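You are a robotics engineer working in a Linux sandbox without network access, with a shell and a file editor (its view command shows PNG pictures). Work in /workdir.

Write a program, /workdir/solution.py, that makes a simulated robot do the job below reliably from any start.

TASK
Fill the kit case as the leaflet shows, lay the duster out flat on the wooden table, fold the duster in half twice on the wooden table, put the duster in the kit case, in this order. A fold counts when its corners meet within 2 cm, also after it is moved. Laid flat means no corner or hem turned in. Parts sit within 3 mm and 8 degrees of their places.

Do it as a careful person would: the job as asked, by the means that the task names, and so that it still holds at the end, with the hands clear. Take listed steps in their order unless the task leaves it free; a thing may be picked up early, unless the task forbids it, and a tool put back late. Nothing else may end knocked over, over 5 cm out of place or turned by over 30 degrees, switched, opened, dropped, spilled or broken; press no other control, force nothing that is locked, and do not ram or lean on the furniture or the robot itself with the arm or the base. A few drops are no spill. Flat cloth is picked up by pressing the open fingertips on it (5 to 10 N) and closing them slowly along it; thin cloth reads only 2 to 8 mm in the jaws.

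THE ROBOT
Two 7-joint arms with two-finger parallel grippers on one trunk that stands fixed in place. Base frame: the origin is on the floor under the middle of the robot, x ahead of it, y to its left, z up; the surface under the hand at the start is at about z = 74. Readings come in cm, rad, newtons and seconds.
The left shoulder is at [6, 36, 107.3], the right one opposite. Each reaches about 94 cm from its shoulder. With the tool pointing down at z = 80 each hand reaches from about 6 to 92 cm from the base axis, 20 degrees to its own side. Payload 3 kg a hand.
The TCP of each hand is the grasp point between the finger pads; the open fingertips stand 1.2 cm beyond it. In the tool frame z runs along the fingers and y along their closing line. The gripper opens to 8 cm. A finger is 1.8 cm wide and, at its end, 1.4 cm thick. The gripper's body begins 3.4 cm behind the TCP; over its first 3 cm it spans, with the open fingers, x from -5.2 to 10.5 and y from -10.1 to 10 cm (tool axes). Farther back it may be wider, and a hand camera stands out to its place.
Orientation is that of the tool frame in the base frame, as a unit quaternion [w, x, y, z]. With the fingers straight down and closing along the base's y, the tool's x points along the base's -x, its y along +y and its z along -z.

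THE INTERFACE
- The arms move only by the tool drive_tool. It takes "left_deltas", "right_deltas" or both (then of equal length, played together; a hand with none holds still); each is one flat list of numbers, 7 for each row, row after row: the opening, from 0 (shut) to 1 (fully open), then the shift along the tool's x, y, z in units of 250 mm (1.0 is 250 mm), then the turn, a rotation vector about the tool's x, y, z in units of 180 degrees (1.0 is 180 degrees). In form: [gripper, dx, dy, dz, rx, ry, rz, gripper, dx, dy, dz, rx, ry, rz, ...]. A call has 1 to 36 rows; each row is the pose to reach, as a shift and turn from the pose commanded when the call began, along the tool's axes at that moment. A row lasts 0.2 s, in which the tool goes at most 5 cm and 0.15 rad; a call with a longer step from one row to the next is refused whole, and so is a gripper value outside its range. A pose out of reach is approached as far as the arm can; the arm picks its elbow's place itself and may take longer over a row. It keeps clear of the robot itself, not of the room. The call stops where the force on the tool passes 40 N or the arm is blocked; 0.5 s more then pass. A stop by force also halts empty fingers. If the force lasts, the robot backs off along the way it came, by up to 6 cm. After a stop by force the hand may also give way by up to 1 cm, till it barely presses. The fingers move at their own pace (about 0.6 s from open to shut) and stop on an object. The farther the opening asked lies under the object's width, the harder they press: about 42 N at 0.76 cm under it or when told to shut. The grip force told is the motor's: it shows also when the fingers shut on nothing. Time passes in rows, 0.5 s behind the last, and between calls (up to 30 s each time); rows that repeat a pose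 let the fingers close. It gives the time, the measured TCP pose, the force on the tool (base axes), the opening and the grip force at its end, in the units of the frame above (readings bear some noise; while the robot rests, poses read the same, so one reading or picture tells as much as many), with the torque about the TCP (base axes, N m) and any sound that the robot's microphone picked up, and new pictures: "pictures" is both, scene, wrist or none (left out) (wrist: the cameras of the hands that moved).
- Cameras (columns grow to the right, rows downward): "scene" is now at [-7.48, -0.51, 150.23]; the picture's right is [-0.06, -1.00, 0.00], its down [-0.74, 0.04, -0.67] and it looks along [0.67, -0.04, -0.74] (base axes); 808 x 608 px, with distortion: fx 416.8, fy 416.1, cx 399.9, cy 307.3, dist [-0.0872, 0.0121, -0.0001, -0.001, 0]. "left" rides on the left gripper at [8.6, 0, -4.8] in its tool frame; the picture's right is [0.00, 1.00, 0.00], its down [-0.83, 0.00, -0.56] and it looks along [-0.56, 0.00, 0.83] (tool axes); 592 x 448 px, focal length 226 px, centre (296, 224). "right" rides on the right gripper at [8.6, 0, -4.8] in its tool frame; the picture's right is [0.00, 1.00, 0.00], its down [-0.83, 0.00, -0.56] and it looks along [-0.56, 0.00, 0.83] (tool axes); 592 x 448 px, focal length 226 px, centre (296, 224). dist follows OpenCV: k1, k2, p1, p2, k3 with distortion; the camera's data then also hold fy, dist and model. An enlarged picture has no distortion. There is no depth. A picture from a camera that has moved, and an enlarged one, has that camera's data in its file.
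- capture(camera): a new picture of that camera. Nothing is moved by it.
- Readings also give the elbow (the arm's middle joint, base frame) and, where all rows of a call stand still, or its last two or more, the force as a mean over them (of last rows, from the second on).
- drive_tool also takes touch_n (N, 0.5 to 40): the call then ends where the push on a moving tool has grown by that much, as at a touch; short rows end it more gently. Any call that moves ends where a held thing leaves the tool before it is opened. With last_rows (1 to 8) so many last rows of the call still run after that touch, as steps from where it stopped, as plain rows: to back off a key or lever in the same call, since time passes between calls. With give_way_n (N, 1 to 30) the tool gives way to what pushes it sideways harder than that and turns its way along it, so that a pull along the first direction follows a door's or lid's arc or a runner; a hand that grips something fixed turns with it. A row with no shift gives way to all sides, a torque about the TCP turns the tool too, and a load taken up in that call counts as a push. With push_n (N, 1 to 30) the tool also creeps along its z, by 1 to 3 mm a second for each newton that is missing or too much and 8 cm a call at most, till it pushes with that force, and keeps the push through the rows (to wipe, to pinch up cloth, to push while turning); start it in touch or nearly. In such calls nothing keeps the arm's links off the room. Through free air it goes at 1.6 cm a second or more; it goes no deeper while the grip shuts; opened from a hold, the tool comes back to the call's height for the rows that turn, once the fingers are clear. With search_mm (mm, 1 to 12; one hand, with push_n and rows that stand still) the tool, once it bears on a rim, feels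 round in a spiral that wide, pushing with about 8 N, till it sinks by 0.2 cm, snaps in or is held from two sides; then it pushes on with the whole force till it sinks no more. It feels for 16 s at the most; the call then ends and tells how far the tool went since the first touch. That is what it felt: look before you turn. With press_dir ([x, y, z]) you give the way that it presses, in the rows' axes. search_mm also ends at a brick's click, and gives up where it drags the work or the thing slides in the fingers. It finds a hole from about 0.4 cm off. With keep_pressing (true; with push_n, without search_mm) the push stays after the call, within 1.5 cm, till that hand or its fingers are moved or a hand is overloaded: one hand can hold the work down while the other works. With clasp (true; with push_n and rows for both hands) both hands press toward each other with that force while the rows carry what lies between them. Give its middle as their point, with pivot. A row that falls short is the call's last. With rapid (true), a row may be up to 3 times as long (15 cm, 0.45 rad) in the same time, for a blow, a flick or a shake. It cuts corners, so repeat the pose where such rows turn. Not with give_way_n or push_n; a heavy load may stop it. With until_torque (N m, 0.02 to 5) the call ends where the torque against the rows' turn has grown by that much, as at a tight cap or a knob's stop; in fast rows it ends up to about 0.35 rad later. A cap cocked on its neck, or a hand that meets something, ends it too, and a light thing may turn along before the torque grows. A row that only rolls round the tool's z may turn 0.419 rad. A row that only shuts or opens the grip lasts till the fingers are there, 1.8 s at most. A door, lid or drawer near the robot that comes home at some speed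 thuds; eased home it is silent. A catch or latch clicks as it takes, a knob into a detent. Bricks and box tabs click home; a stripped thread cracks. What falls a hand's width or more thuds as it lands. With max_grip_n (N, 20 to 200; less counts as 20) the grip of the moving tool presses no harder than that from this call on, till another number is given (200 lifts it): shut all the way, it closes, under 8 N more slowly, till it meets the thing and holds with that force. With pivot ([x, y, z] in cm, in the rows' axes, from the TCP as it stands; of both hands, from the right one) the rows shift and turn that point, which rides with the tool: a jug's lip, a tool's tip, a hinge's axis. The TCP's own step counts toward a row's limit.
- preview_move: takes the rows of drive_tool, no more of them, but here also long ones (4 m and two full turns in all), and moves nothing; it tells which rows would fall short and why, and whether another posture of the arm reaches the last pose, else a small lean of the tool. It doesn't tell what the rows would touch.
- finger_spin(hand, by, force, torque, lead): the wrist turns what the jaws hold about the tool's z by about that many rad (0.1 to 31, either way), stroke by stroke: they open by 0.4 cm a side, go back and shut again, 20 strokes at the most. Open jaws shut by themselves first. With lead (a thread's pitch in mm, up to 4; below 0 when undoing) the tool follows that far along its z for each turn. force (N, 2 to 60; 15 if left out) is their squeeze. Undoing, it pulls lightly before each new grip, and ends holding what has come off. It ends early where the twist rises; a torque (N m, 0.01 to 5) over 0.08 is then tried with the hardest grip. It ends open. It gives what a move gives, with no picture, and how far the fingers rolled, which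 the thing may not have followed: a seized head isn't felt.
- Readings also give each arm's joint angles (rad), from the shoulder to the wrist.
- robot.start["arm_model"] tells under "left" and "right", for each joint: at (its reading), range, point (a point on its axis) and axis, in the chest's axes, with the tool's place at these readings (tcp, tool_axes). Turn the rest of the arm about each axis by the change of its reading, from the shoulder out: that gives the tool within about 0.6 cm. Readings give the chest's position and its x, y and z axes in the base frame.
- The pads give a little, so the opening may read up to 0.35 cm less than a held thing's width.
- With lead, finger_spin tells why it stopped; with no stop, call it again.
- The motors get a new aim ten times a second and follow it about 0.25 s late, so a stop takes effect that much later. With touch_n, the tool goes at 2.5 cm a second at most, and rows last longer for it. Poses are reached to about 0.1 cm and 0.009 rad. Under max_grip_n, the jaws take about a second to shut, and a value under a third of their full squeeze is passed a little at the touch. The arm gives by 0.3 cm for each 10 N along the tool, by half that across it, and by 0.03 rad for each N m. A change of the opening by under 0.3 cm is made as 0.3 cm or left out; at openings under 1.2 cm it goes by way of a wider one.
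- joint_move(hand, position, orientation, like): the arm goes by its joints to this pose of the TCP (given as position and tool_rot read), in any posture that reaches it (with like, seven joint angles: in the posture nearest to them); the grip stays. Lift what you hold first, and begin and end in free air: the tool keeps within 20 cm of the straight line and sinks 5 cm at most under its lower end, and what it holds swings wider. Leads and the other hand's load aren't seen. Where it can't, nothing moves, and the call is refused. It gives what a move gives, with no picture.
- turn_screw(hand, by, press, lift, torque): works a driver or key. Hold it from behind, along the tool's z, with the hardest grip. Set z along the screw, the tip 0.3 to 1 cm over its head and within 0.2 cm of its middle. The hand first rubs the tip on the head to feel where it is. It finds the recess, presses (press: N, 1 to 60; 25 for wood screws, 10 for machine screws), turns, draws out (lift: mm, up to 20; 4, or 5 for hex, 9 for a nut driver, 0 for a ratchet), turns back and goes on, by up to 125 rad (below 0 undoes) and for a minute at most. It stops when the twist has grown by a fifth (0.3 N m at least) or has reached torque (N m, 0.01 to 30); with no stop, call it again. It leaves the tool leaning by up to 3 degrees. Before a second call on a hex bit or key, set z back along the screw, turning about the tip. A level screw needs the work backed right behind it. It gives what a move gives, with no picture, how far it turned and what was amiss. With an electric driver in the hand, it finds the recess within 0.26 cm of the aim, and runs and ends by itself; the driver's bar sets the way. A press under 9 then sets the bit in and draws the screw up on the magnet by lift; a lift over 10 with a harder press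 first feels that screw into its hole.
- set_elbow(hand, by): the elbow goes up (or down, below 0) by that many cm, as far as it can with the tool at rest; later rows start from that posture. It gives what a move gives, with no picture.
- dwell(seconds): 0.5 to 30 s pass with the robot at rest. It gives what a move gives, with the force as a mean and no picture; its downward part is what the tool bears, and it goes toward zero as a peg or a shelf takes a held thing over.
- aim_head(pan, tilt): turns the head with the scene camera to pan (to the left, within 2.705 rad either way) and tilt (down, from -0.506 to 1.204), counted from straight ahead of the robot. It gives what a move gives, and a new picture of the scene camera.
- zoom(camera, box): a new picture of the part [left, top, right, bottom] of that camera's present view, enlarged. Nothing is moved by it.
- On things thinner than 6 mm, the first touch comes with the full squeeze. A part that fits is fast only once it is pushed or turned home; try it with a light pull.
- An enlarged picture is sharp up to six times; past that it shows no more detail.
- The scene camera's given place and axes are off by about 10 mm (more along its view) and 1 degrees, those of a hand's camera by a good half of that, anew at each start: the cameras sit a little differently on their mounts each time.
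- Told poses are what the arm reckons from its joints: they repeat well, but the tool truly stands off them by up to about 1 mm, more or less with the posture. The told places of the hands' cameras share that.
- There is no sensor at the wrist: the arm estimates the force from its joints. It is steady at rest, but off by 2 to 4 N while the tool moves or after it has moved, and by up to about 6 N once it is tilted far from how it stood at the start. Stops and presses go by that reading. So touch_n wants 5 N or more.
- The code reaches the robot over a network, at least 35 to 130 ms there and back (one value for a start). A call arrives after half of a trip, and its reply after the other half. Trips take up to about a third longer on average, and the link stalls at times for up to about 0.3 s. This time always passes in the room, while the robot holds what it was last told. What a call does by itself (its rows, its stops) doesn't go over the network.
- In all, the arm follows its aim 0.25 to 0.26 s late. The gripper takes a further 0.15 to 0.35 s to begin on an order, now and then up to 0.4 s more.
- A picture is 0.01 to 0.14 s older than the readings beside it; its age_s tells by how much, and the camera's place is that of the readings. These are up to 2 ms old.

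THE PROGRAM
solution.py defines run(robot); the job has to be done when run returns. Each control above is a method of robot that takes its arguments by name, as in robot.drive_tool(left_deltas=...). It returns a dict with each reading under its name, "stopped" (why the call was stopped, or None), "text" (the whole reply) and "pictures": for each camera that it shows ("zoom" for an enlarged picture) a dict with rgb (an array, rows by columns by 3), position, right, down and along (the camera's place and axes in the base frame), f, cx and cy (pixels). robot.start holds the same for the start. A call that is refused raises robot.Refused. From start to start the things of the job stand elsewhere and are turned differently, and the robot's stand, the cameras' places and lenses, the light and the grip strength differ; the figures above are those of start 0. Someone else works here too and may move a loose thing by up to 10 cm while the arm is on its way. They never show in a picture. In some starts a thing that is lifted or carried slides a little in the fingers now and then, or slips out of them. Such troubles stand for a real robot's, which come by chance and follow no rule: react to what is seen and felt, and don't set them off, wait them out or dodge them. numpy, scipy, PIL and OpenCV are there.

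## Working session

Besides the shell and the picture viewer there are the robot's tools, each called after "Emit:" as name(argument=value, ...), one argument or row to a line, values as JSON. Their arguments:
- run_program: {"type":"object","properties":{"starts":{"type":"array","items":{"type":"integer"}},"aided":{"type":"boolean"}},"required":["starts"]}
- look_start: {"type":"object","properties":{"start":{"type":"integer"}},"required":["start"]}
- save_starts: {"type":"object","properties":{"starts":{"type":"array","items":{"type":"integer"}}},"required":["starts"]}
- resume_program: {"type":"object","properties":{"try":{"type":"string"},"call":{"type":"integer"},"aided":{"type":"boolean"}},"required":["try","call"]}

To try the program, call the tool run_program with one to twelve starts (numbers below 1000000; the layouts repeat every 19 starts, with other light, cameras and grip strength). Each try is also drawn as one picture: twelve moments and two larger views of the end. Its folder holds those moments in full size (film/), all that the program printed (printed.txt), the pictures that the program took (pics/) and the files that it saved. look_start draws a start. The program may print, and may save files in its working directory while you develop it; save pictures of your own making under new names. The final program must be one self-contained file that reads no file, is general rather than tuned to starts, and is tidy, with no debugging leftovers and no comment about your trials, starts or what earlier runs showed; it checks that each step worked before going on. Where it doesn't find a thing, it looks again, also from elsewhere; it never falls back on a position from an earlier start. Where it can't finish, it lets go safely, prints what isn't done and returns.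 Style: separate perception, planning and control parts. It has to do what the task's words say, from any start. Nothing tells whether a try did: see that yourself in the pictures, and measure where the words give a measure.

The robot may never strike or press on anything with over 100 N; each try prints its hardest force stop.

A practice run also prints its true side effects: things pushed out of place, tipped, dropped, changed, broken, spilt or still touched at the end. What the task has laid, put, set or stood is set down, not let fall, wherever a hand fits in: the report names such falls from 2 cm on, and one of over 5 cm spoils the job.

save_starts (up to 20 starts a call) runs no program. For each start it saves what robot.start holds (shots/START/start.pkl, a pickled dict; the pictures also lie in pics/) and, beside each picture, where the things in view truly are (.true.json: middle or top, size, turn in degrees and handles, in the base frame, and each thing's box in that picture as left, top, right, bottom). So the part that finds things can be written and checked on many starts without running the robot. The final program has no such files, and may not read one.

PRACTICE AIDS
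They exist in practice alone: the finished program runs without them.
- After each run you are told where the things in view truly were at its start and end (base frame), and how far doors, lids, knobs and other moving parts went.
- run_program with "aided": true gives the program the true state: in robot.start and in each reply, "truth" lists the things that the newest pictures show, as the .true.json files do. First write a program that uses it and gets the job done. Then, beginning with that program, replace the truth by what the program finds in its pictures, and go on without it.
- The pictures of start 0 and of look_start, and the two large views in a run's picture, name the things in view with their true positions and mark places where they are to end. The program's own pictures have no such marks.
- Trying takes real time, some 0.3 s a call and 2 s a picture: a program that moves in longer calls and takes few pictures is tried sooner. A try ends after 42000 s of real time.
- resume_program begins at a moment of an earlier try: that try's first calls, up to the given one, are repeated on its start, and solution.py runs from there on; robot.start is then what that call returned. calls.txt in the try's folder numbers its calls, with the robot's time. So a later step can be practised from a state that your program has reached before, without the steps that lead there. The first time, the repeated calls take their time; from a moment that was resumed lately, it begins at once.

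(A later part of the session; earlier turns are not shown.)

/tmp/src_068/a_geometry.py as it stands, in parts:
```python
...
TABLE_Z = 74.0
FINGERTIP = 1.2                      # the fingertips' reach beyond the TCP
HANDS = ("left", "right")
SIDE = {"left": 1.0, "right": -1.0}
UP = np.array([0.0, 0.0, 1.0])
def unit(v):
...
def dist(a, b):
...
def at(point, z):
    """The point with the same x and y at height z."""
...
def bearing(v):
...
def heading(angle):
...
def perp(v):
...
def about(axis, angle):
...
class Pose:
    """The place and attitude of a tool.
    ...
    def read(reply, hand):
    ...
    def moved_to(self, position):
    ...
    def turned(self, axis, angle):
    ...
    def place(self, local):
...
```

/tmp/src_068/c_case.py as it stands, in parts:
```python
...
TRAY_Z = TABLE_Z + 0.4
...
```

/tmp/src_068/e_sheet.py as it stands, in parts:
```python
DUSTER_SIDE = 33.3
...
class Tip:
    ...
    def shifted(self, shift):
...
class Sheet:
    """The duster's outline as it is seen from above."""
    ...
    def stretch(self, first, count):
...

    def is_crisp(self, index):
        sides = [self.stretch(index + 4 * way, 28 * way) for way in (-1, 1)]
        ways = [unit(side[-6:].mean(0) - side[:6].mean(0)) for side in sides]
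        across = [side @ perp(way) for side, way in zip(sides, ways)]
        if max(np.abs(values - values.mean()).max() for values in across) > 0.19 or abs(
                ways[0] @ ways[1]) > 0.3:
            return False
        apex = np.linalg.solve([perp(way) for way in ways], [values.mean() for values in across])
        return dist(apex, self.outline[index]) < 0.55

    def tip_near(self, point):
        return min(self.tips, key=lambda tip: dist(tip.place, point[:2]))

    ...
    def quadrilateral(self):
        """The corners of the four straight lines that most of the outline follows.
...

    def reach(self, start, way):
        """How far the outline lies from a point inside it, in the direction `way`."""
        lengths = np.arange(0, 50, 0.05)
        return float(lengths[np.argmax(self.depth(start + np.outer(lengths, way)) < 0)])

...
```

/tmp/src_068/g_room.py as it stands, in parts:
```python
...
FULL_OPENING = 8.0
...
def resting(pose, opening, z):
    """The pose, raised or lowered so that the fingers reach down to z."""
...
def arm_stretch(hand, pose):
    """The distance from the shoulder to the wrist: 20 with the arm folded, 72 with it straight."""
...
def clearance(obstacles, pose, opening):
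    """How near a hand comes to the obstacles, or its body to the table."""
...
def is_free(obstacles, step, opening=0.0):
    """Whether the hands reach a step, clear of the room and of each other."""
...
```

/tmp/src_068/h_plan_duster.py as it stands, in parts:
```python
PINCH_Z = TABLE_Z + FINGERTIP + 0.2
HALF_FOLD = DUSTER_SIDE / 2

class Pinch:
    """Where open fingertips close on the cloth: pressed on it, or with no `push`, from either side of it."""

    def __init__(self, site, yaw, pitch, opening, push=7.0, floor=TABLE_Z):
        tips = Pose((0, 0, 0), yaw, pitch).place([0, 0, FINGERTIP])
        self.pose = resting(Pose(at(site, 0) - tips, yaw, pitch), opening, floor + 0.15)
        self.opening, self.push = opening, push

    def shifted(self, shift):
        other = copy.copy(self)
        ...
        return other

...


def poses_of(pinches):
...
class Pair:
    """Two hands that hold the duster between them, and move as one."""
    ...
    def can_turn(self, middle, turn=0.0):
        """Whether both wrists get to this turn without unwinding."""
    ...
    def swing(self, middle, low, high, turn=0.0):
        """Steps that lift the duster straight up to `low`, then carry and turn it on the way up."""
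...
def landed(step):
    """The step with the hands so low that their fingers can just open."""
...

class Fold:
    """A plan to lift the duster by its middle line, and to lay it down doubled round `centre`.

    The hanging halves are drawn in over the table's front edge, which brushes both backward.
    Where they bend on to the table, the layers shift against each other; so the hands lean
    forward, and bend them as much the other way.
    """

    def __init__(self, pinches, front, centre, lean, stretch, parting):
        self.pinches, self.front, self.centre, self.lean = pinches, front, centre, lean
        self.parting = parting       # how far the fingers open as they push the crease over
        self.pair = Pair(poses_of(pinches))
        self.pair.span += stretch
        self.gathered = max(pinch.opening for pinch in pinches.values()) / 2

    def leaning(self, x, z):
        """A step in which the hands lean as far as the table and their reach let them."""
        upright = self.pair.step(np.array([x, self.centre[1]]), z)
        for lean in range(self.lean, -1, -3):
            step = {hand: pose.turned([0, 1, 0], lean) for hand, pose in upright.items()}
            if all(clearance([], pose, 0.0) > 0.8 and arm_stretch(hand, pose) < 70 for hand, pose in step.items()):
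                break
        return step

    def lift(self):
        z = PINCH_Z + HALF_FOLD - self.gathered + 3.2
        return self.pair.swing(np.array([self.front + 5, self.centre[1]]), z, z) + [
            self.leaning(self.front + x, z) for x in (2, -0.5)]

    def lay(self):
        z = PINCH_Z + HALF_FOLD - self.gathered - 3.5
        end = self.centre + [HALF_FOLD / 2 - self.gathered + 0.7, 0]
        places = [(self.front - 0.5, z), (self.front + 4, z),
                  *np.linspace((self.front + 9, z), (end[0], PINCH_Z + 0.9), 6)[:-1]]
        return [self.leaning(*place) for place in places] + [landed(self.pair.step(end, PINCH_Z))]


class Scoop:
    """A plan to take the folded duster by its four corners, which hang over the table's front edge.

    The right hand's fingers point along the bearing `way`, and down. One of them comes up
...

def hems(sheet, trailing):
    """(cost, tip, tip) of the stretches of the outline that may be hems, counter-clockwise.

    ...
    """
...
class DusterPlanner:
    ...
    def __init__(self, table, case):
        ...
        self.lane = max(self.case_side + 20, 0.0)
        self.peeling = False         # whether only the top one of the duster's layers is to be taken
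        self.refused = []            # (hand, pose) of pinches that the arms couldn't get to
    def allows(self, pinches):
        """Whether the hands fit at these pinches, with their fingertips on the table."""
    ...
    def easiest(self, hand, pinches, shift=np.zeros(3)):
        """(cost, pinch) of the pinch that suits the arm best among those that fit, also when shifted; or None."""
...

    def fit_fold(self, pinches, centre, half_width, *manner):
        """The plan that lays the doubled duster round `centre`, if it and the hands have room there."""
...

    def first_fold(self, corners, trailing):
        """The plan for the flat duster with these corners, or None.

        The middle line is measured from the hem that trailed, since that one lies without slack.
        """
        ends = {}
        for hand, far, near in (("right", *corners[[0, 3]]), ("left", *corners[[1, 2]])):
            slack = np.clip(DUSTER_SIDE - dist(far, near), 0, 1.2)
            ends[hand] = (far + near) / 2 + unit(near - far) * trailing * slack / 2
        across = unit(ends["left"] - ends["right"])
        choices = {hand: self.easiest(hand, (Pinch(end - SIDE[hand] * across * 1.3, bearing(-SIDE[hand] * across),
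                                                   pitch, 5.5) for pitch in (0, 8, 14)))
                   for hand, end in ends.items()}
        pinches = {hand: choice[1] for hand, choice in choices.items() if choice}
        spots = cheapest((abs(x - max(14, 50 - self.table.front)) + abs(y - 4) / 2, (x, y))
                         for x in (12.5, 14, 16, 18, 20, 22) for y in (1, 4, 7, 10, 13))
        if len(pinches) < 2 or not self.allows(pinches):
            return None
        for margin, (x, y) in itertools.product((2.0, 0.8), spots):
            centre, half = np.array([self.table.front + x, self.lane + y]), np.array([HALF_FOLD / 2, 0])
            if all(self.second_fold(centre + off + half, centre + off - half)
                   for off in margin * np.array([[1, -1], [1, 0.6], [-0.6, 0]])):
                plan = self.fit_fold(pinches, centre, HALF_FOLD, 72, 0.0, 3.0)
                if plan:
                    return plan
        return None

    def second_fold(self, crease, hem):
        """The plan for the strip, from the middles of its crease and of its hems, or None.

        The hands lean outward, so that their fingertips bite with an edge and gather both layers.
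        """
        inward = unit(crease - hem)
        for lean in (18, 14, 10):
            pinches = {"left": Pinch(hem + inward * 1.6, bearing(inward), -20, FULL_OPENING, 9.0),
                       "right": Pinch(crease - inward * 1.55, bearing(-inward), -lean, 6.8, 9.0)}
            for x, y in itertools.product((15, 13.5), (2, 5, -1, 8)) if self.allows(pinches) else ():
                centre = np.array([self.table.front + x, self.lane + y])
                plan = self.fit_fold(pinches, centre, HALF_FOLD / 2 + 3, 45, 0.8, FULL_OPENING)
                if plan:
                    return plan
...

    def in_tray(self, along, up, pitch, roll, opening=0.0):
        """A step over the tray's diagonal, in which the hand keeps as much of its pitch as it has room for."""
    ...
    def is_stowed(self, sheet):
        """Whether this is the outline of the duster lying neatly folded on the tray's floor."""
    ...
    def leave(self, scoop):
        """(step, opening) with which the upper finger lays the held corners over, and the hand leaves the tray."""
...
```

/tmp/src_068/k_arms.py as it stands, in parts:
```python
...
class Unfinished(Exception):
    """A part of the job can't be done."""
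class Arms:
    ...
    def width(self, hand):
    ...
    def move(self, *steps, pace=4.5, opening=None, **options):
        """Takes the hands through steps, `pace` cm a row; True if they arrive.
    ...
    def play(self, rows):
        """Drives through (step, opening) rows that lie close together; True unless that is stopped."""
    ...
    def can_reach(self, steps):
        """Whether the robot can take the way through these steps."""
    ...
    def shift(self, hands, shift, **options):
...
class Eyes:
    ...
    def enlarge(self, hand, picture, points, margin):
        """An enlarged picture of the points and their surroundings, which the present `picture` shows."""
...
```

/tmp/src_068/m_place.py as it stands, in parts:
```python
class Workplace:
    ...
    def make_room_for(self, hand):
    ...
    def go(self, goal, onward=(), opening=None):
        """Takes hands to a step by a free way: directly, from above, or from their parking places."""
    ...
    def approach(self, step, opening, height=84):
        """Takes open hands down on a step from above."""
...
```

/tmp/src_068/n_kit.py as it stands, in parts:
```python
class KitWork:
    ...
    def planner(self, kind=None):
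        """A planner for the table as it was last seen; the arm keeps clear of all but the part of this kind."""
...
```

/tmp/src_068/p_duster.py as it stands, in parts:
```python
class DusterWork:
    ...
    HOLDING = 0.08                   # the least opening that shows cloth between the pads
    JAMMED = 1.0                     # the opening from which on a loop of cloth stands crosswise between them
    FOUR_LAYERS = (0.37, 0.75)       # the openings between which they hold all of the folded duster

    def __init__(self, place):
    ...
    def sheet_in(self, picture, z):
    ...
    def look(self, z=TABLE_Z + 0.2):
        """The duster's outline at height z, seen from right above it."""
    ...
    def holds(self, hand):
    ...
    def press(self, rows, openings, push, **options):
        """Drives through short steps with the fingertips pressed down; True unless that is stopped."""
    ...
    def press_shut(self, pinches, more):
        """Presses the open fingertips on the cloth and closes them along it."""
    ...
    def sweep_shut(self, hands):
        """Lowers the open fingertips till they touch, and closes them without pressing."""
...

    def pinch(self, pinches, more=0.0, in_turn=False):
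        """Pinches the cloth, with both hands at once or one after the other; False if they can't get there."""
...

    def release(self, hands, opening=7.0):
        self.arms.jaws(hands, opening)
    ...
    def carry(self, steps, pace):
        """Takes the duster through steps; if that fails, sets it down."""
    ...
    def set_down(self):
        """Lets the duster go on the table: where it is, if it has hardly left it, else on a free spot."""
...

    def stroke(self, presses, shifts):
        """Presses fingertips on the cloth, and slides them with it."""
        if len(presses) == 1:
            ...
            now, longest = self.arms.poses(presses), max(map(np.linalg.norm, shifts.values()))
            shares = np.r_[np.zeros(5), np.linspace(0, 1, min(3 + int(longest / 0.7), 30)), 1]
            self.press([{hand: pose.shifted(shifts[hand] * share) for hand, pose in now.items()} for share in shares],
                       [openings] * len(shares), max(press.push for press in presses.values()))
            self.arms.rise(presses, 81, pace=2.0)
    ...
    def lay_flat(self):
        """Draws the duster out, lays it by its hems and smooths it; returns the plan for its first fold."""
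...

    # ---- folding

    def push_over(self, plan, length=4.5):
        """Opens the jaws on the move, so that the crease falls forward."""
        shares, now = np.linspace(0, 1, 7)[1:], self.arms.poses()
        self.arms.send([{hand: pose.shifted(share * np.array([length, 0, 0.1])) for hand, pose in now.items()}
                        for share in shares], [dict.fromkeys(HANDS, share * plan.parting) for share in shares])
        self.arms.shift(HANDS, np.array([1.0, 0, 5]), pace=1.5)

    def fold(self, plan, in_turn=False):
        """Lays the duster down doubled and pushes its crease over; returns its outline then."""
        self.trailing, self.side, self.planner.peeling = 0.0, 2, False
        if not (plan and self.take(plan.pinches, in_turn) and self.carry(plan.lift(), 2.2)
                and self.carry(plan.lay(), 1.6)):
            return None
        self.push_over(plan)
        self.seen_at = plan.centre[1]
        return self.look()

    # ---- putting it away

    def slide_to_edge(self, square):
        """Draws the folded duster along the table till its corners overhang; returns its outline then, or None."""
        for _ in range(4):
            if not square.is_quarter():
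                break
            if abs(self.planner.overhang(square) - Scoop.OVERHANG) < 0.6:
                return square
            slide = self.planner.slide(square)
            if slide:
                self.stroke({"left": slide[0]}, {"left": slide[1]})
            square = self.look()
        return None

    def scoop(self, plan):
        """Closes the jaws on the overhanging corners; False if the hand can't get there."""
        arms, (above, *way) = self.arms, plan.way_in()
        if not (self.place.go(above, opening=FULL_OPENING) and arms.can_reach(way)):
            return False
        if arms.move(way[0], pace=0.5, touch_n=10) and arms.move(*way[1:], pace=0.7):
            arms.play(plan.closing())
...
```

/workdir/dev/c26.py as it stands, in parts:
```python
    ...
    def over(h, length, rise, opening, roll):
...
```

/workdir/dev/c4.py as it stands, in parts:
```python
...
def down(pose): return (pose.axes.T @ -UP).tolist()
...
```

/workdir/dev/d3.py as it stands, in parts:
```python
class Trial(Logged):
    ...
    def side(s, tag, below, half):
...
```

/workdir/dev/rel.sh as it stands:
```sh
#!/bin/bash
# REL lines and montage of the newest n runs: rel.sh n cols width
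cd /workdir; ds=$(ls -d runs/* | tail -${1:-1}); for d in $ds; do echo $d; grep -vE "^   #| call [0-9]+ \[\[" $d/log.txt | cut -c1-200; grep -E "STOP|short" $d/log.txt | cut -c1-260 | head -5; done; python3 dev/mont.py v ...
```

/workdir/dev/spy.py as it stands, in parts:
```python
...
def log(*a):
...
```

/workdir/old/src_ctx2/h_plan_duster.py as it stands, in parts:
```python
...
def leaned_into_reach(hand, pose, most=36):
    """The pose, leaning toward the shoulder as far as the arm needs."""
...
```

Emit:
resume_program(
  try="069_start3",
  call=160,
  aided=true,
)

```text
start 3: the program ran to its end; ended at 291 s after 27 calls; force stops 0; side effects: none; picture: runs/072_start3/film.png
truly, at the start (base frame, cm): contact fluid bottle middle [63.5, -51.5, 78.3], turned -150.0 degrees; swab tube middle [58.4, -43.5, 78.3], turned -45.0 degrees; polish tin middle [91.9, -31.8, 76.8], turned -74.0 degrees; dust brush middle [57.1, -49.9, 77.8], turned -62.0 degrees; cleaning cartridge middle [48.5, -53.0, 77.3], turned 149.0 degrees; duster middle [61.0, 26.1, 76.1], its own corners [[58.7, 19.7, 74.1], [49.6, 27.2, 74.1], [65.3, 23.2, 79.4], [67.6, 18.2, 74.1]], 22% lying open; wooden table top [75.0, -1.5, 74.0], turned 90.0 degrees; kit case top [55.7, -29.0, 74.4], turned 90.0 degrees; kit case middle [60.0, -29.0, 76.0], turned -90.0 degrees
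truly, at the end (base frame, cm): contact fluid bottle middle [63.5, -51.5, 78.3], turned -150.0 degrees; swab tube middle [58.4, -43.5, 78.3], turned -45.0 degrees; polish tin middle [91.9, -31.8, 76.8], turned -74.0 degrees; dust brush middle [57.1, -49.9, 77.8], turned -62.0 degrees; cleaning cartridge middle [48.5, -53.0, 77.3], turned 149.0 degrees; duster middle [51.5, 12.9, 74.4], its own corners [[45.2, 21.6, 74.3], [44.3, 21.7, 74.1], [44.6, 21.6, 74.9], [45.2, 21.7, 74.5]], 26% lying open; wooden table top [75.0, -1.5, 74.0], turned 90.0 degrees; kit case top [55.7, -29.0, 74.4], turned 90.0 degrees; kit case middle [60.0, -29.0, 76.0], turned -90.0 degrees
```

```bash
cd /workdir && dev/rel.sh 2 6 260
```

```text
runs/071_start3
VARIANT 0 (13, 0.0)
   REL TOP [44.4 21.2 74.4] [[1.0, -0.1, 0.0], [-1.9, -15.7, 16.3], [-2.4, -15.7, 16.6]] 23.0
SEEN [44.9  21.14] [44.93 21.03] true [44.4 21.2 74.4] [45.4 21.1 74.4]
GAPS [7, 7, 7, 7, 7] [[24, 76], [19, 77], [21, 74], [22, 71], [22, 70]] [63, 66, 68, 69, 69] True
   REL DOWN [44.5 21.2 74.4] [[0.9, -0.1, 0.0], [0.8, -5.3, 6.1], [0.4, -5.2, 6.6]] 8.4
   REL LAID [44.3 21.1 74.3] [[0.9, -0.1, 0.0], [1.4, -2.5, 3.3], [0.9, -2.4, 3.8]] 4.6
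   REL OPEN right [44.2 21.1 74.2] [[0.9, -0.1, 0.1], [1.5, -2.5, 3.4], [1.0, -2.4, 3.9]] 4.7
   REL OPEN left [44.1 21.1 74.1] [[1.0, -0.1, 0.2], [0.8, -0.2, 0.4], [0.3, -0.5, 1.2]] 1.3
TOP end [[45.1, 21.0, 74.3], [44.1, 21.1, 74.1], [44.4, 20.6, 75.3], [44.9, 20.9, 74.5]] [1.  1.3 0.3 1.3 0.9 1. ] 77.0
   #8 t=271.4 r6  l [44.02 18.07 77.24] a=[ 12   1 -26] F=[0 0 1] w=0.23 e=11 | r [58.62 13.79 77.46] a=[171 -20   0] F=[0 1 1] w=0.48 e=3 STOP in row 6 (left hand): the arm was blocked (arm near the other arm); the commanded pose is now the meas
runs/072_start3
VARIANT 1 (12.2, 0.6)
   REL TOP [44.5 21.2 74.4] [[0.9, -0.1, 0.0], [-2.0, -15.4, 15.5], [-2.5, -15.4, 15.8]] 22.3
SEEN [44.9  21.15] [44.76 20.81] true [44.5 21.2 74.4] [45.4 21.1 74.4]
GAPS [7, 7, 7, 7, 7] [[22, 76], [19, 78], [21, 75], [22, 72], [22, 72]] [64, 66, 68, 69, 70] True
   REL DOWN [44.5 21.2 74.4] [[0.9, -0.1, 0.0], [0.7, -5.0, 6.1], [0.3, -5.0, 6.6]] 8.3
   REL LAID [44.4 21.5 74.1] [[1.0, -0.1, 0.2], [1.4, -2.0, 3.1], [1.0, -2.0, 3.5]] 4.2
   REL OPEN right [44.3 21.5 74.1] [[1.0, -0.1, 0.2], [1.5, -2.0, 3.0], [1.0, -2.0, 3.5]] 4.2
   REL OPEN left [44.3 21.7 74.1] [[0.9, -0.1, 0.2], [0.9, 0.0, 0.4], [0.3, -0.1, 0.8]] 1.0
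TOP end [[45.2, 21.6, 74.3], [44.3, 21.7, 74.1], [44.6, 21.6, 74.9], [45.2, 21.7, 74.5]] [0.9 0.8 0.2 0.9 1.  0.7] 76.7
```

View /workdir/v/a.png

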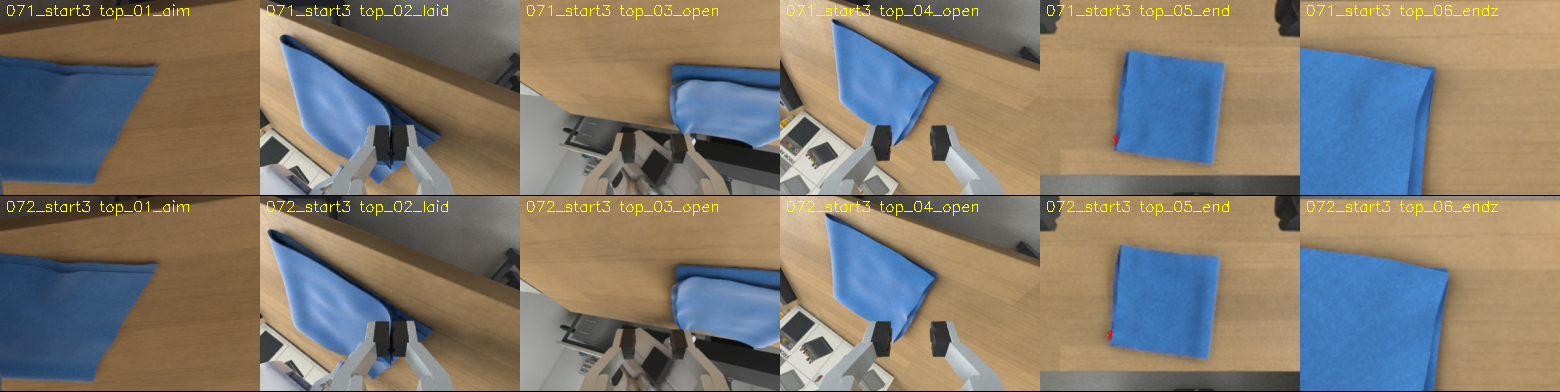

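```bash
cd /workdir && python3 - <<'EOF'
import re
def sub(path, old, new, count=1):
    s = open(path).read(); assert old in s, (path, old[:60]); open(path, 'w').write(s.replace(old, new, count))
def between(path, start, end, new):
    s = open(path).read(); i = s.index(start); j = s.index(end, i) if end else len(s); open(path, 'w').write(s[:i] + new + s[j:])

# ---- sheet
between('src/e_sheet.py', '    def is_crisp(self, index):', '    def tip_near', '''    def flanks(self, index):
        """The outline on either side of a point: its distances along two normals, the normals, and their apex."""
        sides = [self.stretch(index + 4 * way, 28 * way) for way in (-1, 1)]
        normals = [perp(unit(side[-6:].mean(0) - side[:6].mean(0))) for side in sides]
        across = [side @ normal for side, normal in zip(sides, normals)]
        return across, normals, np.linalg.lstsq(normals, np.mean(across, axis=1), rcond=None)[0]

    def is_crisp(self, index):
        across, normals, apex = self.flanks(index)
        return (max(np.abs(values - values.mean()).max() for values in across) < 0.19
                and abs(normals[0] @ normals[1]) < 0.3 and dist(apex, self.outline[index]) < 0.55)

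    def corner_near(self, point):
        """Where the straight sides meet that make the tip next to a point."""
        return self.flanks(self.tip_near(point).index)[2]

''')
between('src/e_sheet.py', '    def reach(self, start, way):', None, '''    def is_half(self):
        """Whether the outline is that of the duster neatly folded once, along the table's edge."""
        return bool(np.abs(self.sides() - [16.5, DUSTER_SIDE] * 2).max() < 1.5 and 525 < self.area < 580)

    def is_quarter(self):
        """Whether the outline is that of the duster neatly folded twice."""
        return bool(np.abs(self.sides() - 16.5).max() < 1.4 and 255 < self.area < 296)
''')

# ---- plans
P = 'src/h_plan_duster.py'
between(P, 'class Fold:', 'def hems(sheet', '''class Fold:
    """A plan to lift the flat duster by its middle line, and to lay it down doubled round `centre`.

    The hanging halves are drawn in over the table's front edge, which brushes both backward.
    Where they bend on to the table, the layers shift against each other; so the hands lean
    forward, and bend them as much the other way.
    """
    OPENING, LEAN = 5.5, 72

    def __init__(self, pinches, front, centre):
        self.pinches, self.front, self.centre = pinches, front, centre
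        self.pair, self.length = Pair(poses_of(pinches)), HALF_FOLD - self.OPENING / 2

    def leaning(self, x, z):
        """A step in which the hands lean as far as the table and their reach let them."""
        upright = self.pair.step(np.array([x, self.centre[1]]), z)
        for lean in range(self.LEAN, -1, -3):
            step = {hand: pose.turned([0, 1, 0], lean) for hand, pose in upright.items()}
            if all(clearance([], pose, 0.0) > 0.8 and arm_stretch(hand, pose) < 70 for hand, pose in step.items()):
                break
        return step

    def lift(self):
        z = PINCH_Z + self.length + 3.2
        return self.pair.swing(np.array([self.front + 5, self.centre[1]]), z, z) + [
            self.leaning(self.front + x, z) for x in (2, -0.5)]

    def lay(self):
        z, end = PINCH_Z + self.length - 3.5, self.centre + [self.length - HALF_FOLD / 2 + 0.7, 0]
        places = [(self.front - 0.5, z), (self.front + 4, z),
                  *np.linspace((self.front + 9, z), (end[0], PINCH_Z + 0.9), 6)[:-1]]
        return [self.leaning(*place) for place in places] + [landed(self.pair.step(end, PINCH_Z))]

    def push_over(self):
        """(step, opening) with which the jaws open on the move, so that the crease falls forward."""
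        last = self.lay()[-1]
        return [({hand: pose.shifted([x, 0, up]) for hand, pose in last.items()}, opening)
                for x, up, opening in (*np.linspace((0, 0, 0), (4.5, 0.1, 3), 7)[1:],
                                       *np.linspace((4.5, 0.1, 3), (5.5, 5, 3), 5)[1:])]


def slant_of(corners):
    """How far the folded duster with these corners is turned from lying square to the table's edge."""
    return bearing(corners[:2].sum(0) - corners[2:].sum(0) - perp(corners[1:3].sum(0) - corners[::3].sum(0)))


class Scoop:
    """A plan to take the folded duster by a corner that hangs over the table's front edge.

    The fingers point along the bearing `way`, and down. One of them comes up under the
    corner, and the other closes down on it.
    """
    OVERHANG, BITE, ROLL = 2.8, 2.9, 38

    def __init__(self, hand, front, corner, slant, way):
        self.hand, self.side = hand, np.sign(way)
        self.attitude = Pose((0, 0, 0), way - 90 * self.side, 0, self.ROLL * self.side)
        x = front - 0.35 - 0.9 * abs(heading(way)[1])
        self.entry = at(corner + heading(slant) * (x - corner[0]), TABLE_Z)
        self.held = self.entry[:2] + [0, self.side * self.BITE]      # the duster's point at the fingertips
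        self.pitch = slant - 45 - way        # the hand's pitch when the diagonal of a square hangs plumb

    def step(self, under, up, opening=FULL_OPENING):
        """The step in which the lower fingertip is so far under the corner, and so far above the table."""
        fingertip = self.attitude.place([0, -self.side * opening / 2, FINGERTIP])
        return {self.hand: self.attitude.moved_to(self.entry + [0, self.side * under, up] - fingertip)}

    def way_in(self):
        return [self.step(*place) for place in ((-3, 6), (-3, -3), (1.7, -3), (2.0, -1.2), (self.BITE, 0.6))]

    def closing(self):
        """(step, opening) with which the jaws shut, while the lower finger keeps its place under the cloth."""
        return [(self.step(self.BITE, 0.6 + (FULL_OPENING - opening) * 0.15, max(opening, 0.6)), opening)
                for opening in (*np.linspace(FULL_OPENING, 0.6, 9)[1:], 0.0)]

    def undoing(self):
        """(step, opening) with which the jaws lay the corner back, and leave it."""
        return self.closing()[-2::-1] + [(self.step(*place), FULL_OPENING) for place in ((1, 0), (-3, 0), (-3, 6))]

    def lift(self):
        """Steps that peel a square off the table along its diagonal."""
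        start, inward = self.closing()[-1][0][self.hand].position, at(heading(-45), 0)
        return [{self.hand: leaned_into_reach(self.hand, Pose(start + inward * along + UP * up, 45, pitch, roll))}
                for along, up, pitch, roll in ((2, 5, self.pitch / 2, -30), (7, 13, self.pitch, -15),
                                               (14, 26, self.pitch, 0))]


class Turnover:
    """A plan to carry the right end of the duster, folded once, over on to its left end.

    The left hand scoops its two corners, and the right hand pinches the end of the crease.
    The hands lean away from each other, since one arm has to pass behind the other.
    """
    SLANT = -11.0
    # share of the way, height, the left hand's pitch and roll, the right hand's lean
    RISE = ((0.06, 3.5, -14, 30, 18), (0.2, 8, -20, 18, 22), (0.38, 11.8, -14, 8, 26), (0.5, 12.4, -8, 2, 27))
    FALL = ((0.6, 10.6, -2, -5, 27), (0.73, 7.8, 2, -14, 27), (0.88, 3.4, 2, -23, 24), (0.97, 0.8, 0, -25, 20),
            (1.0, 0.0, 0, -25, 19))

    def __init__(self, front, corners, way):
        slant = slant_of(corners)
        inward, along = heading(slant), heading(slant + 90)
        self.scoop = Scoop("left", front, corners[3], slant, way)
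        self.pinch = Pinch(corners[0] + along * 2.2 - inward * 1.55, slant + 180, -16, 5.0, 9.0)
        self.bite = np.array([inward, along]) @ (self.scoop.held - corners[3])
        self.starts = [pose.place([0, 0, FINGERTIP]) for pose in (self.scoop.closing()[-1][0]["left"], self.pinch.pose)]
        self.aim_at(corners[2], corners[1])

    def aim_at(self, near, far):
        """Sets the places of the two corners of the end that stays."""
        self.near, self.far, self.slant = near, far, bearing(far - near)
        inward, self.along = heading(self.slant), heading(self.slant + 90)
        self.ends = [at(near + inward * (self.bite[0] - 0.6) - self.along * (self.bite[1] - 0.25), TABLE_Z + 1.7),
                     at(far - inward * 2.4 - self.along * 3.8, TABLE_Z + 1.9)]

    def step(self, share, up, pitch, roll, lean):
        left, right = (start + (end - start) * share + UP * up for start, end in zip(self.starts, self.ends))
        return {"left": tipped(left, self.slant * min(2 * share, 1) - 0.85 * roll, pitch, roll),
                "right": leaned_into_reach("right", tipped(right, self.slant + 180, -lean))}

    def rise(self):
        return [self.step(*row) for row in self.RISE]

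    def fall(self):
        return [self.step(*row) for row in self.FALL]

    def letting_go(self, hand):
        """(step, opening) with which a hand's rear finger lays over what the jaws have held upright."""
        length, up, roll = (3.5, 1.2, 0) if hand == "left" else (6.0, 0.5, -15)
        pose = self.fall()[-1][hand]
        moves = [(share, up * share) for share in np.linspace(0, 1, 3 + int(length))[1:]] + [(1, up + k) for k in (1, 2, 3.5, 5)]
        return [({hand: tipped(pose.place([0, 0, FINGERTIP]) + at(self.along * length * share, z),
                               *pose.angles + [0, 0, roll * share])}, min(length * share, 3.0)) for share, z in moves]


''')
sub(P, '''class Pinch:
''', '''def tipped(point, *angles):
    """The pose in which the middle between the fingertips is at a point."""
    return Pose(point - Pose((0, 0, 0), *angles).place([0, 0, FINGERTIP]), *angles)


class Pinch:
''')
sub(P, '''        tips = Pose((0, 0, 0), yaw, pitch).place([0, 0, FINGERTIP])
        self.pose = resting(Pose(at(site, 0) - tips, yaw, pitch), opening, floor + 0.15)
''', '''        self.pose = resting(tipped(at(site, floor), yaw, pitch), opening, floor + 0.15)
''')
between(P, '    def fit_fold(self', '    def in_tray(', '''    def first_fold(self, corners, trailing):
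        """The plan for the flat duster with these corners, or None.

        The middle line is measured from the hem that trailed, since that one lies without slack.
        """
        ends = {}
        for hand, far, near in (("right", *corners[[0, 3]]), ("left", *corners[[1, 2]])):
            slack = np.clip(DUSTER_SIDE - dist(far, near), 0, 1.2)
            ends[hand] = (far + near) / 2 + unit(near - far) * trailing * slack / 2
        across = unit(ends["left"] - ends["right"])
        choices = {hand: self.easiest(hand, (Pinch(end - SIDE[hand] * across * 1.3, bearing(-SIDE[hand] * across),
                                                   pitch, Fold.OPENING) for pitch in (0, 8, 14)))
                   for hand, end in ends.items()}
        pinches = {hand: choice[1] for hand, choice in choices.items() if choice}
        if len(pinches) < 2 or not self.allows(pinches):
            return None
        for x, y in itertools.product((14, 12.5, 16), (0, 3, -3, 6)):
            plan = Fold(pinches, self.table.front, np.array([self.table.front + x, self.strip_end + HALF_FOLD + y]))
            if plan.pair.can_turn(plan.centre) and all(
                    is_free(self.obstacles, step, 3.0) for step in plan.lift()[-3:] + plan.lay()):
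                return plan
        return None

    def slide(self, corners, k, y, slant, sites, opening):
        """(presses, shifts, turn) that slide the folded duster till its k-th corner overhangs at y, with this slant.

        None if it lies so already, and nothing if the hands can't press on their `sites`.
        """
        goal, turn = np.array([self.table.front - Scoop.OVERHANG, y]), slant - slant_of(corners)
        if np.all(np.abs([*(goal - corners[k]), turn]) < [0.5, 2.0, 4.0]):
            return None
        shifts = {hand: at(goal + about(UP, turn)[:2, :2] @ (site - corners[k]) - site, 0) for hand, site in sites.items()}
        choices = {hand: self.easiest(hand, (Pinch(site, slant - turn, pitch, opening, 5.0) for pitch in (0, 8, 16, -8)),
                                      shifts[hand]) for hand, site in sites.items()}
        return ({hand: choice[1] for hand, choice in choices.items()}, shifts, turn) if all(choices.values()) else ()

    def slide_half(self, corners):
        inward, along = heading(slant_of(corners)), heading(slant_of(corners) + 90)
        sites = {"left": corners[2] + inward * 5.5 - along * 4, "right": corners[3] + inward * 5.5 + along * 4}
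        return self.slide(corners, 3, self.strip_end, Turnover.SLANT, sites, 3.0)

    def slide_quarter(self, corners):
        site = corners.mean(0) - heading(slant_of(corners)) * 2
        return self.slide(corners, 2, np.clip(corners[2, 1], self.case_side + 20, self.strip_end + 26), 0.0, {"left": site}, 6.5)

    def turnovers(self, corners):
        """The plans to fold the duster the second time, the best first."""
        plans = (Turnover(self.table.front, corners, way) for way in (58, 64, 70))
        return [plan for plan in plans if self.allows({"right": plan.pinch})]

    def scoops(self, corners):
        """The plans to take the folded duster by its four overhanging corners, the best first."""
        return [Scoop("right", self.table.front, corners[2], slant_of(corners), way) for way in (-58, -64, -70)]

''')
sub(P, '''        self.peeling = False ''', '''        self.strip_end = max(self.case_side + 7.5, -10 - 0.3 * (table.front - 25))   # the y for a second fold's start
        self.peeling = False ''')

# ---- control
W = 'src/p_duster.py'
between(W, '    # ---- folding', None, '''    # ---- folding

    def slide_to_edge(self, sheet, is_neat, plan_slide):
        """Draws the folded duster along the table till a corner overhangs; returns its corners then, or None."""
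        for _ in range(5):
            corners = sheet.quadrilateral()
            slide = plan_slide(corners) if is_neat(sheet) else ()
            if not slide:
                return corners if slide is None else None
            self.stroke(*slide)
            sheet = self.look()
        return None

    def scoop(self, plan):
        """Closes the jaws on an overhanging corner; False if the hand can't get there."""
        arms, (above, *way) = self.arms, plan.way_in()
        self.place.make_room_for(plan.hand)
        if not (self.place.go(above, opening=FULL_OPENING) and arms.can_reach(way)):
            return False
        if arms.move(way[0], pace=0.5, touch_n=10) and arms.move(*way[1:], pace=0.7):
            arms.play(plan.closing())
            return True
        arms.move(way[0], above, pace=1.5)
        return False

    def layers(self, hand):
        """How many layers of cloth lie between the pads."""
        return round(self.arms.width(hand) / self.LAYER)

    def first_fold(self, plan):
        """Lays the flat duster down doubled, and pushes its crease over."""
        self.trailing, self.side, self.planner.peeling = 0.0, 2, False
        if self.take(plan.pinches) and self.carry(plan.lift(), 2.2) and self.carry(plan.lay(), 1.6):
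            self.arms.play(plan.push_over())
            self.seen_at = plan.centre[1]

    def take_end(self, corners):
        """Takes the right end of the duster, folded once, in both hands; returns the plan for it, or None."""
        plan = next((plan for plan in self.planner.turnovers(corners) if self.scoop(plan.scoop)), None)
        if plan is None:
            return None
        if self.layers("left") == 2 and any(
                self.pinch({"right": plan.pinch}, more) and self.holds("right") for more in (0.0, 3.0)):
            return plan
        self.release(["right"])
        self.arms.play(plan.scoop.undoing())
        return None

    def aim(self, plan):
        """Looks where the end that stays lies now; False if it isn't there."""
        ends = np.array([at(end, TABLE_Z) for end in (plan.near, plan.far)])
        sheet = self.sheet_in(self.eyes.enlarge("left", self.eyes.look("left"),
                                                np.vstack([ends, ends - at(plan.along * 7, 0)]), 4.0), TABLE_Z + 0.3)
        seen = np.array([sheet.corner_near(end) for end in ends]) if sheet.found and sheet.tips else ends[:, :2] + 99
        if np.linalg.norm(seen - ends[:, :2], axis=1).max() > 5:
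            return False
        plan.aim_at(*seen)
        return True

    def second_fold(self):
        """Carries one end of the duster, folded once, over on to the other; True if it gets there."""
        for _ in range(2):
            corners = self.slide_to_edge(self.look(), Sheet.is_half, self.planner.slide_half)
            plan = None if corners is None else self.take_end(corners)
            if plan or corners is None:
                break
        if not (plan and self.carry(plan.rise(), 1.6)):
            return False
        if not self.aim(plan):
            self.set_down()
            return False
        if not self.carry(plan.fall(), 1.2):
            return False
        self.arms.play(plan.letting_go("right"))
        self.place.make_room_for("left")
        self.arms.play(plan.letting_go("left"))
        self.seen_at = plan.near[1] - 9
        return True

    # ---- putting it away

    def stow(self):
        """Takes the folded duster by its corners and lays it in the tray; True if it gets there."""
        for _ in range(2):
            corners = self.slide_to_edge(self.look(), Sheet.is_quarter, self.planner.slide_quarter)
            plan = None if corners is None else next(filter(self.scoop, self.planner.scoops(corners)), None)
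            if plan is None:
                return False
            if self.layers("right") >= 4:
                break
            self.arms.play(plan.undoing())
        else:
            return False
        over, *lay = self.planner.stow(plan)
        if not (self.carry(plan.lift() + [over], 2.0) and self.carry(lay, 1.4)):
            return False
        self.arms.play(self.planner.leave(plan))
        self.seen_at = self.place.case.middle[1]
        return True

    def run(self):
        """Goes through the steps, and begins anew from the flat duster where one of them goes wrong."""
        for _ in range(12):
            self.first_fold(self.lay_flat())
            if self.second_fold() and self.stow() and self.planner.is_stowed(self.look(TRAY_Z + 0.4)):
                return
        raise Unfinished("the duster won't stay folded")
''')
sub(W, '''    JAMMED = 1.0                     # the opening from which on a loop of cloth stands crosswise between them
    FOUR_LAYERS = (0.37, 0.75)       # the openings between which they hold all of the folded duster
''', '''    LAYER = 0.108                    # what each flat layer adds to it
''')
between(W, '    def pinch(self, pinches', '    def release(', '''    def pinch(self, pinches, more=0.0):
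        """Pinches the cloth; False if the hands can't get there."""
        start = {hand: pose.shifted(UP * 0.55) for hand, pose in poses_of(pinches).items()}
        if not self.place.approach(start, {hand: pinch.opening for hand, pinch in pinches.items()}):
            self.planner.refused += poses_of(pinches).items()
            return False
        pressed = {hand: pinch for hand, pinch in pinches.items() if pinch.push}
        if pressed:
            self.press_shut(pressed, more)
        swept = [hand for hand, pinch in pinches.items() if not pinch.push]
        if swept:
            self.sweep_shut(swept)
        self.arms.shift(pinches, UP * 0.6, max_grip_n=200)
        return True

    def take(self, pinches):
        """Pinches up the cloth, once more with a hand that comes up empty; True if all hands hold it."""
        if len(pinches) == 1 and not any(map(self.holds, HANDS)):
            self.place.make_room_for(*pinches)
        if self.pinch(pinches):
            empty = {hand: pinch for hand, pinch in pinches.items() if not self.holds(hand)}
            if not empty or (self.pinch(empty, 3.0) and all(self.holds(hand) for hand in pinches)):
                self.planner.refused = []
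                return True
        self.set_down()
        return False

''')
sub(W, '''    def stroke(self, presses, shifts):
        """Presses fingertips on the cloth, and slides them with it."""''', '''    def stroke(self, presses, shifts, turn=0.0):
        """Presses fingertips on the cloth, and slides and turns them with it."""''')
sub(W, '''            shares = np.r_[np.zeros(5), np.linspace(0, 1, min(3 + int(longest / 0.7), 30)), 1]
            self.press([{hand: pose.shifted(shifts[hand] * share) for hand, pose in now.items()} for share in shares],
                       [openings] * len(shares), max(press.push for press in presses.values()))''', '''            shares = np.r_[np.zeros(5), np.linspace(0, 1, min(3 + int(max(longest / 0.7, abs(turn) / 2)), 30)), 1]
            self.press([{hand: pose.shifted(shifts[hand] * share).turned(UP, turn * share) for hand, pose in now.items()}
                        for share in shares], [openings] * len(shares), max(press.push for press in presses.values()))''')
EOF
grep -n "STOP" runs/068_*/log.txt | sed 's/.*STOP//' | cut -c1-90 | sed 's/[0-9]\+/N/g' | sort | uniq -c | sort -rn | head; grep -B2 CARRYFAIL runs/068_*/log.txt | cut -c1-330 | grep -v "^--" | grep -vE "PINCH|CARRYFAIL" | sed 's/runs.068_//; s/log.txt-//' 
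```

```text
    117  in row N (left hand): the force on the tool changed by as much as was asked; the commande
     82  in row N (right hand): the force on the tool changed by as much as was asked; the command
     42  in row N (left hand): the force on the tool changed by as much as was asked; the command
     36  in row N (right hand): the force on the tool changed by as much as was asked; the comman
      6  in row N (right hand): the force on the tool passed its limit at N N (the readings are f
      4  in row N (right hand): the held thing left the tool; the commanded pose is now the measur
      4  in row N (left hand): the force on the tool passed its limit at N N (the readings are fr
      3  in row N (left hand): the held thing left the tool; the commanded pose is now the measure
      2  in row N (right hand): the held thing left the tool; the commanded pose is now the measu
      2  in row N (left hand): the force on the tool passed its limit at N N (the readings are f
start1/   #439 t=892.7 r1  l [ 34.06  42.03 112.01] a=[0 0 0] F=[-1  0  0] w=6.99 e=-4 | r [53.17  4.98 78.36] a=[45  0  0] F=[ 2  1 -1] w=6.96 e=-4 
start1/   #440 t=893.7 r2  r [53.2   4.98 81.99] a=[45  0  0] F=[ 1  1 -3] w=6.96 e=-3 
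start12/   #472 t=789.3 r1  l [40.29 20.62 76.  ] a=[-45   7  -3] F=[ 1 -1  1] w=6.97 e=6 | r [ 40.21 -15.55  75.96] a=[45  8  2] F=[2 0 0] w=7.04 e=-4 
start12/   #473 t=790.4 r3  l [40.29 20.67 82.02] a=[-45   7  -3] F=[ 2 -1  0] w=6.97 e=3 | r [ 40.19 -15.57  81.98] a=[45  8  2] F=[ 1 -1  1] w=7.04 e=-2 
start15/   #267 t=534.6 r1  l [54.08 17.09 75.61] a=[45  0  0] F=[0 0 1] w=7.02 e=7 | r [54.13 -7.14 75.81] a=[135   0   0] F=[-2  0 -1] w=7.02 e=0 
start15/   #268 t=535.8 r3  l [54.08 17.1  82.01] a=[45  0  0] F=[0 0 1] w=7.02 e=6 | r [54.07 -7.13 81.77] a=[135   0   0] F=[ 0 -1  0] w=7.02 e=0 
start3/   #378 t=735.8 r1  l [57.93  6.8  78.44] a=[-50   0   0] F=[ 1  0 -1] w=7.01 e=7 | r [ 28.03 -42.06 113.93] a=[0 0 0] F=[0 1 1] w=7.01 e=-2 
start3/   #379 t=736.8 r2  l [57.94  6.79 82.01] a=[-50   0   0] F=[ 2 -1 -1] w=7.02 e=7 
start3/   #526 t=1048.0 r1  l [69.6  21.59 75.64] a=[45  0  0] F=[0 0 0] w=6.95 e=-8 | r [69.62 -8.04 75.68] a=[135   0   0] F=[0 1 0] w=6.96 e=-3 
start3/   #527 t=1049.3 r3  l [69.58 21.62 81.99] a=[45  0  0] F=[1 0 0] w=6.95 e=-8 | r [69.54 -8.07 82.07] a=[135   0   0] F=[0 0 3] w=6.96 e=-3 
start6/   #86 t=148.2 r1  l [58.05  6.79 78.38] a=[-50   0   0] F=[ 0 -1  1] w=6.94 e=5 | r [ 28.08 -42.05 114.05] a=[0 0 0] F=[-2  0 -1] w=7.04 e=-5 
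start6/   #87 t=149.2 r2  l [58.01  6.88 81.93] a=[-50   0   0] F=[-2 -1  1] w=6.94 e=4 
start7/   #87 t=173.1 r1  l [76.68 16.34 75.58] a=[45  0  0] F=[1 0 0] w=7.02 e=1 | r [ 76.65 -15.47  75.67] a=[135   0   0] F=[0 0 1] w=6.97 e=-3 
start7/   #88 t=174.4 r3  l [76.63 16.42 82.06] a=[45  0  0] F=[1 0 0] w=7.02 e=1 | r [ 76.69 -15.5   81.96] a=[135   0   0] F=[0 1 1] w=6.97 e=-3 
start7/   #308 t=656.9 r1  l [75.77 17.11 75.58] a=[-135    0    0] F=[1 0 0] w=7.04 e=3 | r [ 75.74 -15.45  75.62] a=[135   0   0] F=[-1  0  2] w=7.0 e=-2 
start7/   #309 t=658.3 r3  l [75.74 17.11 82.03] a=[-135    0    0] F=[1 0 0] w=7.04 e=3 | r [ 75.75 -15.53  82.03] a=[135   0   0] F=[-1  1  1] w=7.0 e=-2 
```

```bash
cd /workdir && python3 - <<'EOF'
import glob
for f in sorted(glob.glob('runs/068_*/log.txt')):
    L=open(f).read().split('\n')
    for i,l in enumerate(L):
        if l.startswith('CARRYFAIL'):
            j=max(k for k in range(i) if L[k].startswith('PINCH'))
            print(f[9:16], L[j][:90])
            out=[x for x in L[j:i] if ('STOP' in x and 'as much as' not in x) or 'short' in x or 'w=0.0' in x]
            for x in out[:1]: print('    ', x[3:300])
EOF
```

```text
start1/ PINCH away 0.0 {'left': 1.26} [(7.5, 7.0, [-29, 12, 0], 27, 0.487)]
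     #434 t=880.3 r36  l [ 32.23  14.76 109.59] a=[-135    0    0] F=[-1  0  1] w=0.0 e=-3 | r [ 32.17 -14.73 109.71] a=[-45   0   0] F=[2 0 0] w=0.18 e=9 STOP in row 10 (left hand): the held thing left the tool; the commanded pose is now the measured one
start12 PINCH toward 0.0 {'left': 0.35, 'right': 0.18} [(7.5, 7.0, [337, 12, 0], 24, 0.475), (5.0,
     #469 t=779.8 r15 {'touch_n': 6} l [ 52.3   18.5  111.52] a=[-5 12  0] F=[2 0 0] w=0.35 e=-1 | r [ 52.19 -18.47 111.64] a=[20  0  0] F=[1 1 0] w=0.0 e=2 STOP in row 6 (right hand): the held thing left the tool; the commanded pose is now the measured one
start15 PINCH away 3.0 {'left': 0.27} [(5.0, 7.0, [2, 12, 0], 23, 0.393)]
     #263 t=522.1 r21 {'touch_n': 6} l [ 38.03  17.6  108.66] a=[31 12  0] F=[ 0 -1 -1] w=0.0 e=-4 | r [ 37.93  -7.57 108.67] a=[126  12   0] F=[-1 -1 -1] w=0.32 e=2 STOP in row 5 (left hand): the held thing left the tool; the commanded pose is now the measured one
start3/ PINCH away 0.0 {'right': 0.18} [(7.5, 0.0, [58, 0, 0], 21, 0.38)]
     #374 t=726.6 r16  l [ 52.89  15.96 110.51] a=[-82   0   0] F=[ 1 -1 -1] w=0.41 e=-2 | r [ 52.89  -2.26 110.46] a=[103   0   0] F=[0 0 1] w=0.0 e=0 STOP in row 16 (right hand): the held thing left the tool; the commanded pose is now the measured one
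start3/ PINCH away 0.0 {'right': 0.23} [(7.5, 0.0, [53, 0, 0], 16, 0.307)]
     #522 t=1036.2 r20 {'touch_n': 6} l [ 53.06  22.03 110.5 ] a=[ 69 -12   0] F=[ 0  1 -1] w=0.0 e=3 | r [ 52.93  -8.41 110.47] a=[109   0   0] F=[0 0 1] w=0.22 e=0 STOP in row 9 (right hand): the force on the tool changed by as much as was asked; the commanded pose now l
start6/ PINCH away 0.0 {'left': 0.29, 'right': 0.19} [(7.5, 7.0, [-85, 12, 0], 22, 0.44), (7.5, 0.
     #80 t=135.7 r16  l [47.34 19.73 83.05] a=[-85  12   0] F=[-2  0  0] w=0.29 e=3 | r [68.43  5.04 82.94] a=[5 0 0] F=[-1  1  0] w=0.0 e=-3 STOP in row 3 (right hand): the held thing left the tool; the commanded pose is now the measured one
start7/ PINCH away 0.0 {'left': 0.33, 'right': 1.3} [(5.0, 7.0, [347, 0, 0], 49, 0.871), (7.5, 0.0
     #83 t=160.6 r21 {'touch_n': 6} l [ 58.16  16.44 110.58] a=[39  0  0] F=[ 1 -1  0] w=0.33 e=0 | r [ 58.09 -16.25 110.52] a=[100   0   0] F=[ 0  2 -1] w=0.0 e=0 STOP in row 9 (right hand): the held thing left the tool; the commanded pose is now the measured one
start7/ PINCH away 0.0 {'right': 1.28} [(7.5, 7.0, [25, 0, 0], 16, 0.305)]
     #304 t=644.7 r24 {'touch_n': 6} l [ 58.16  16.75 109.6 ] a=[-134   22    0] F=[ 1  0 -2] w=0.24 e=0 | r [ 58.04 -16.72 109.57] a=[95  0  0] F=[-1  1  0] w=0.0 e=0 STOP in row 11 (right hand): the held thing left the tool; the commanded pose is now the measured one
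```

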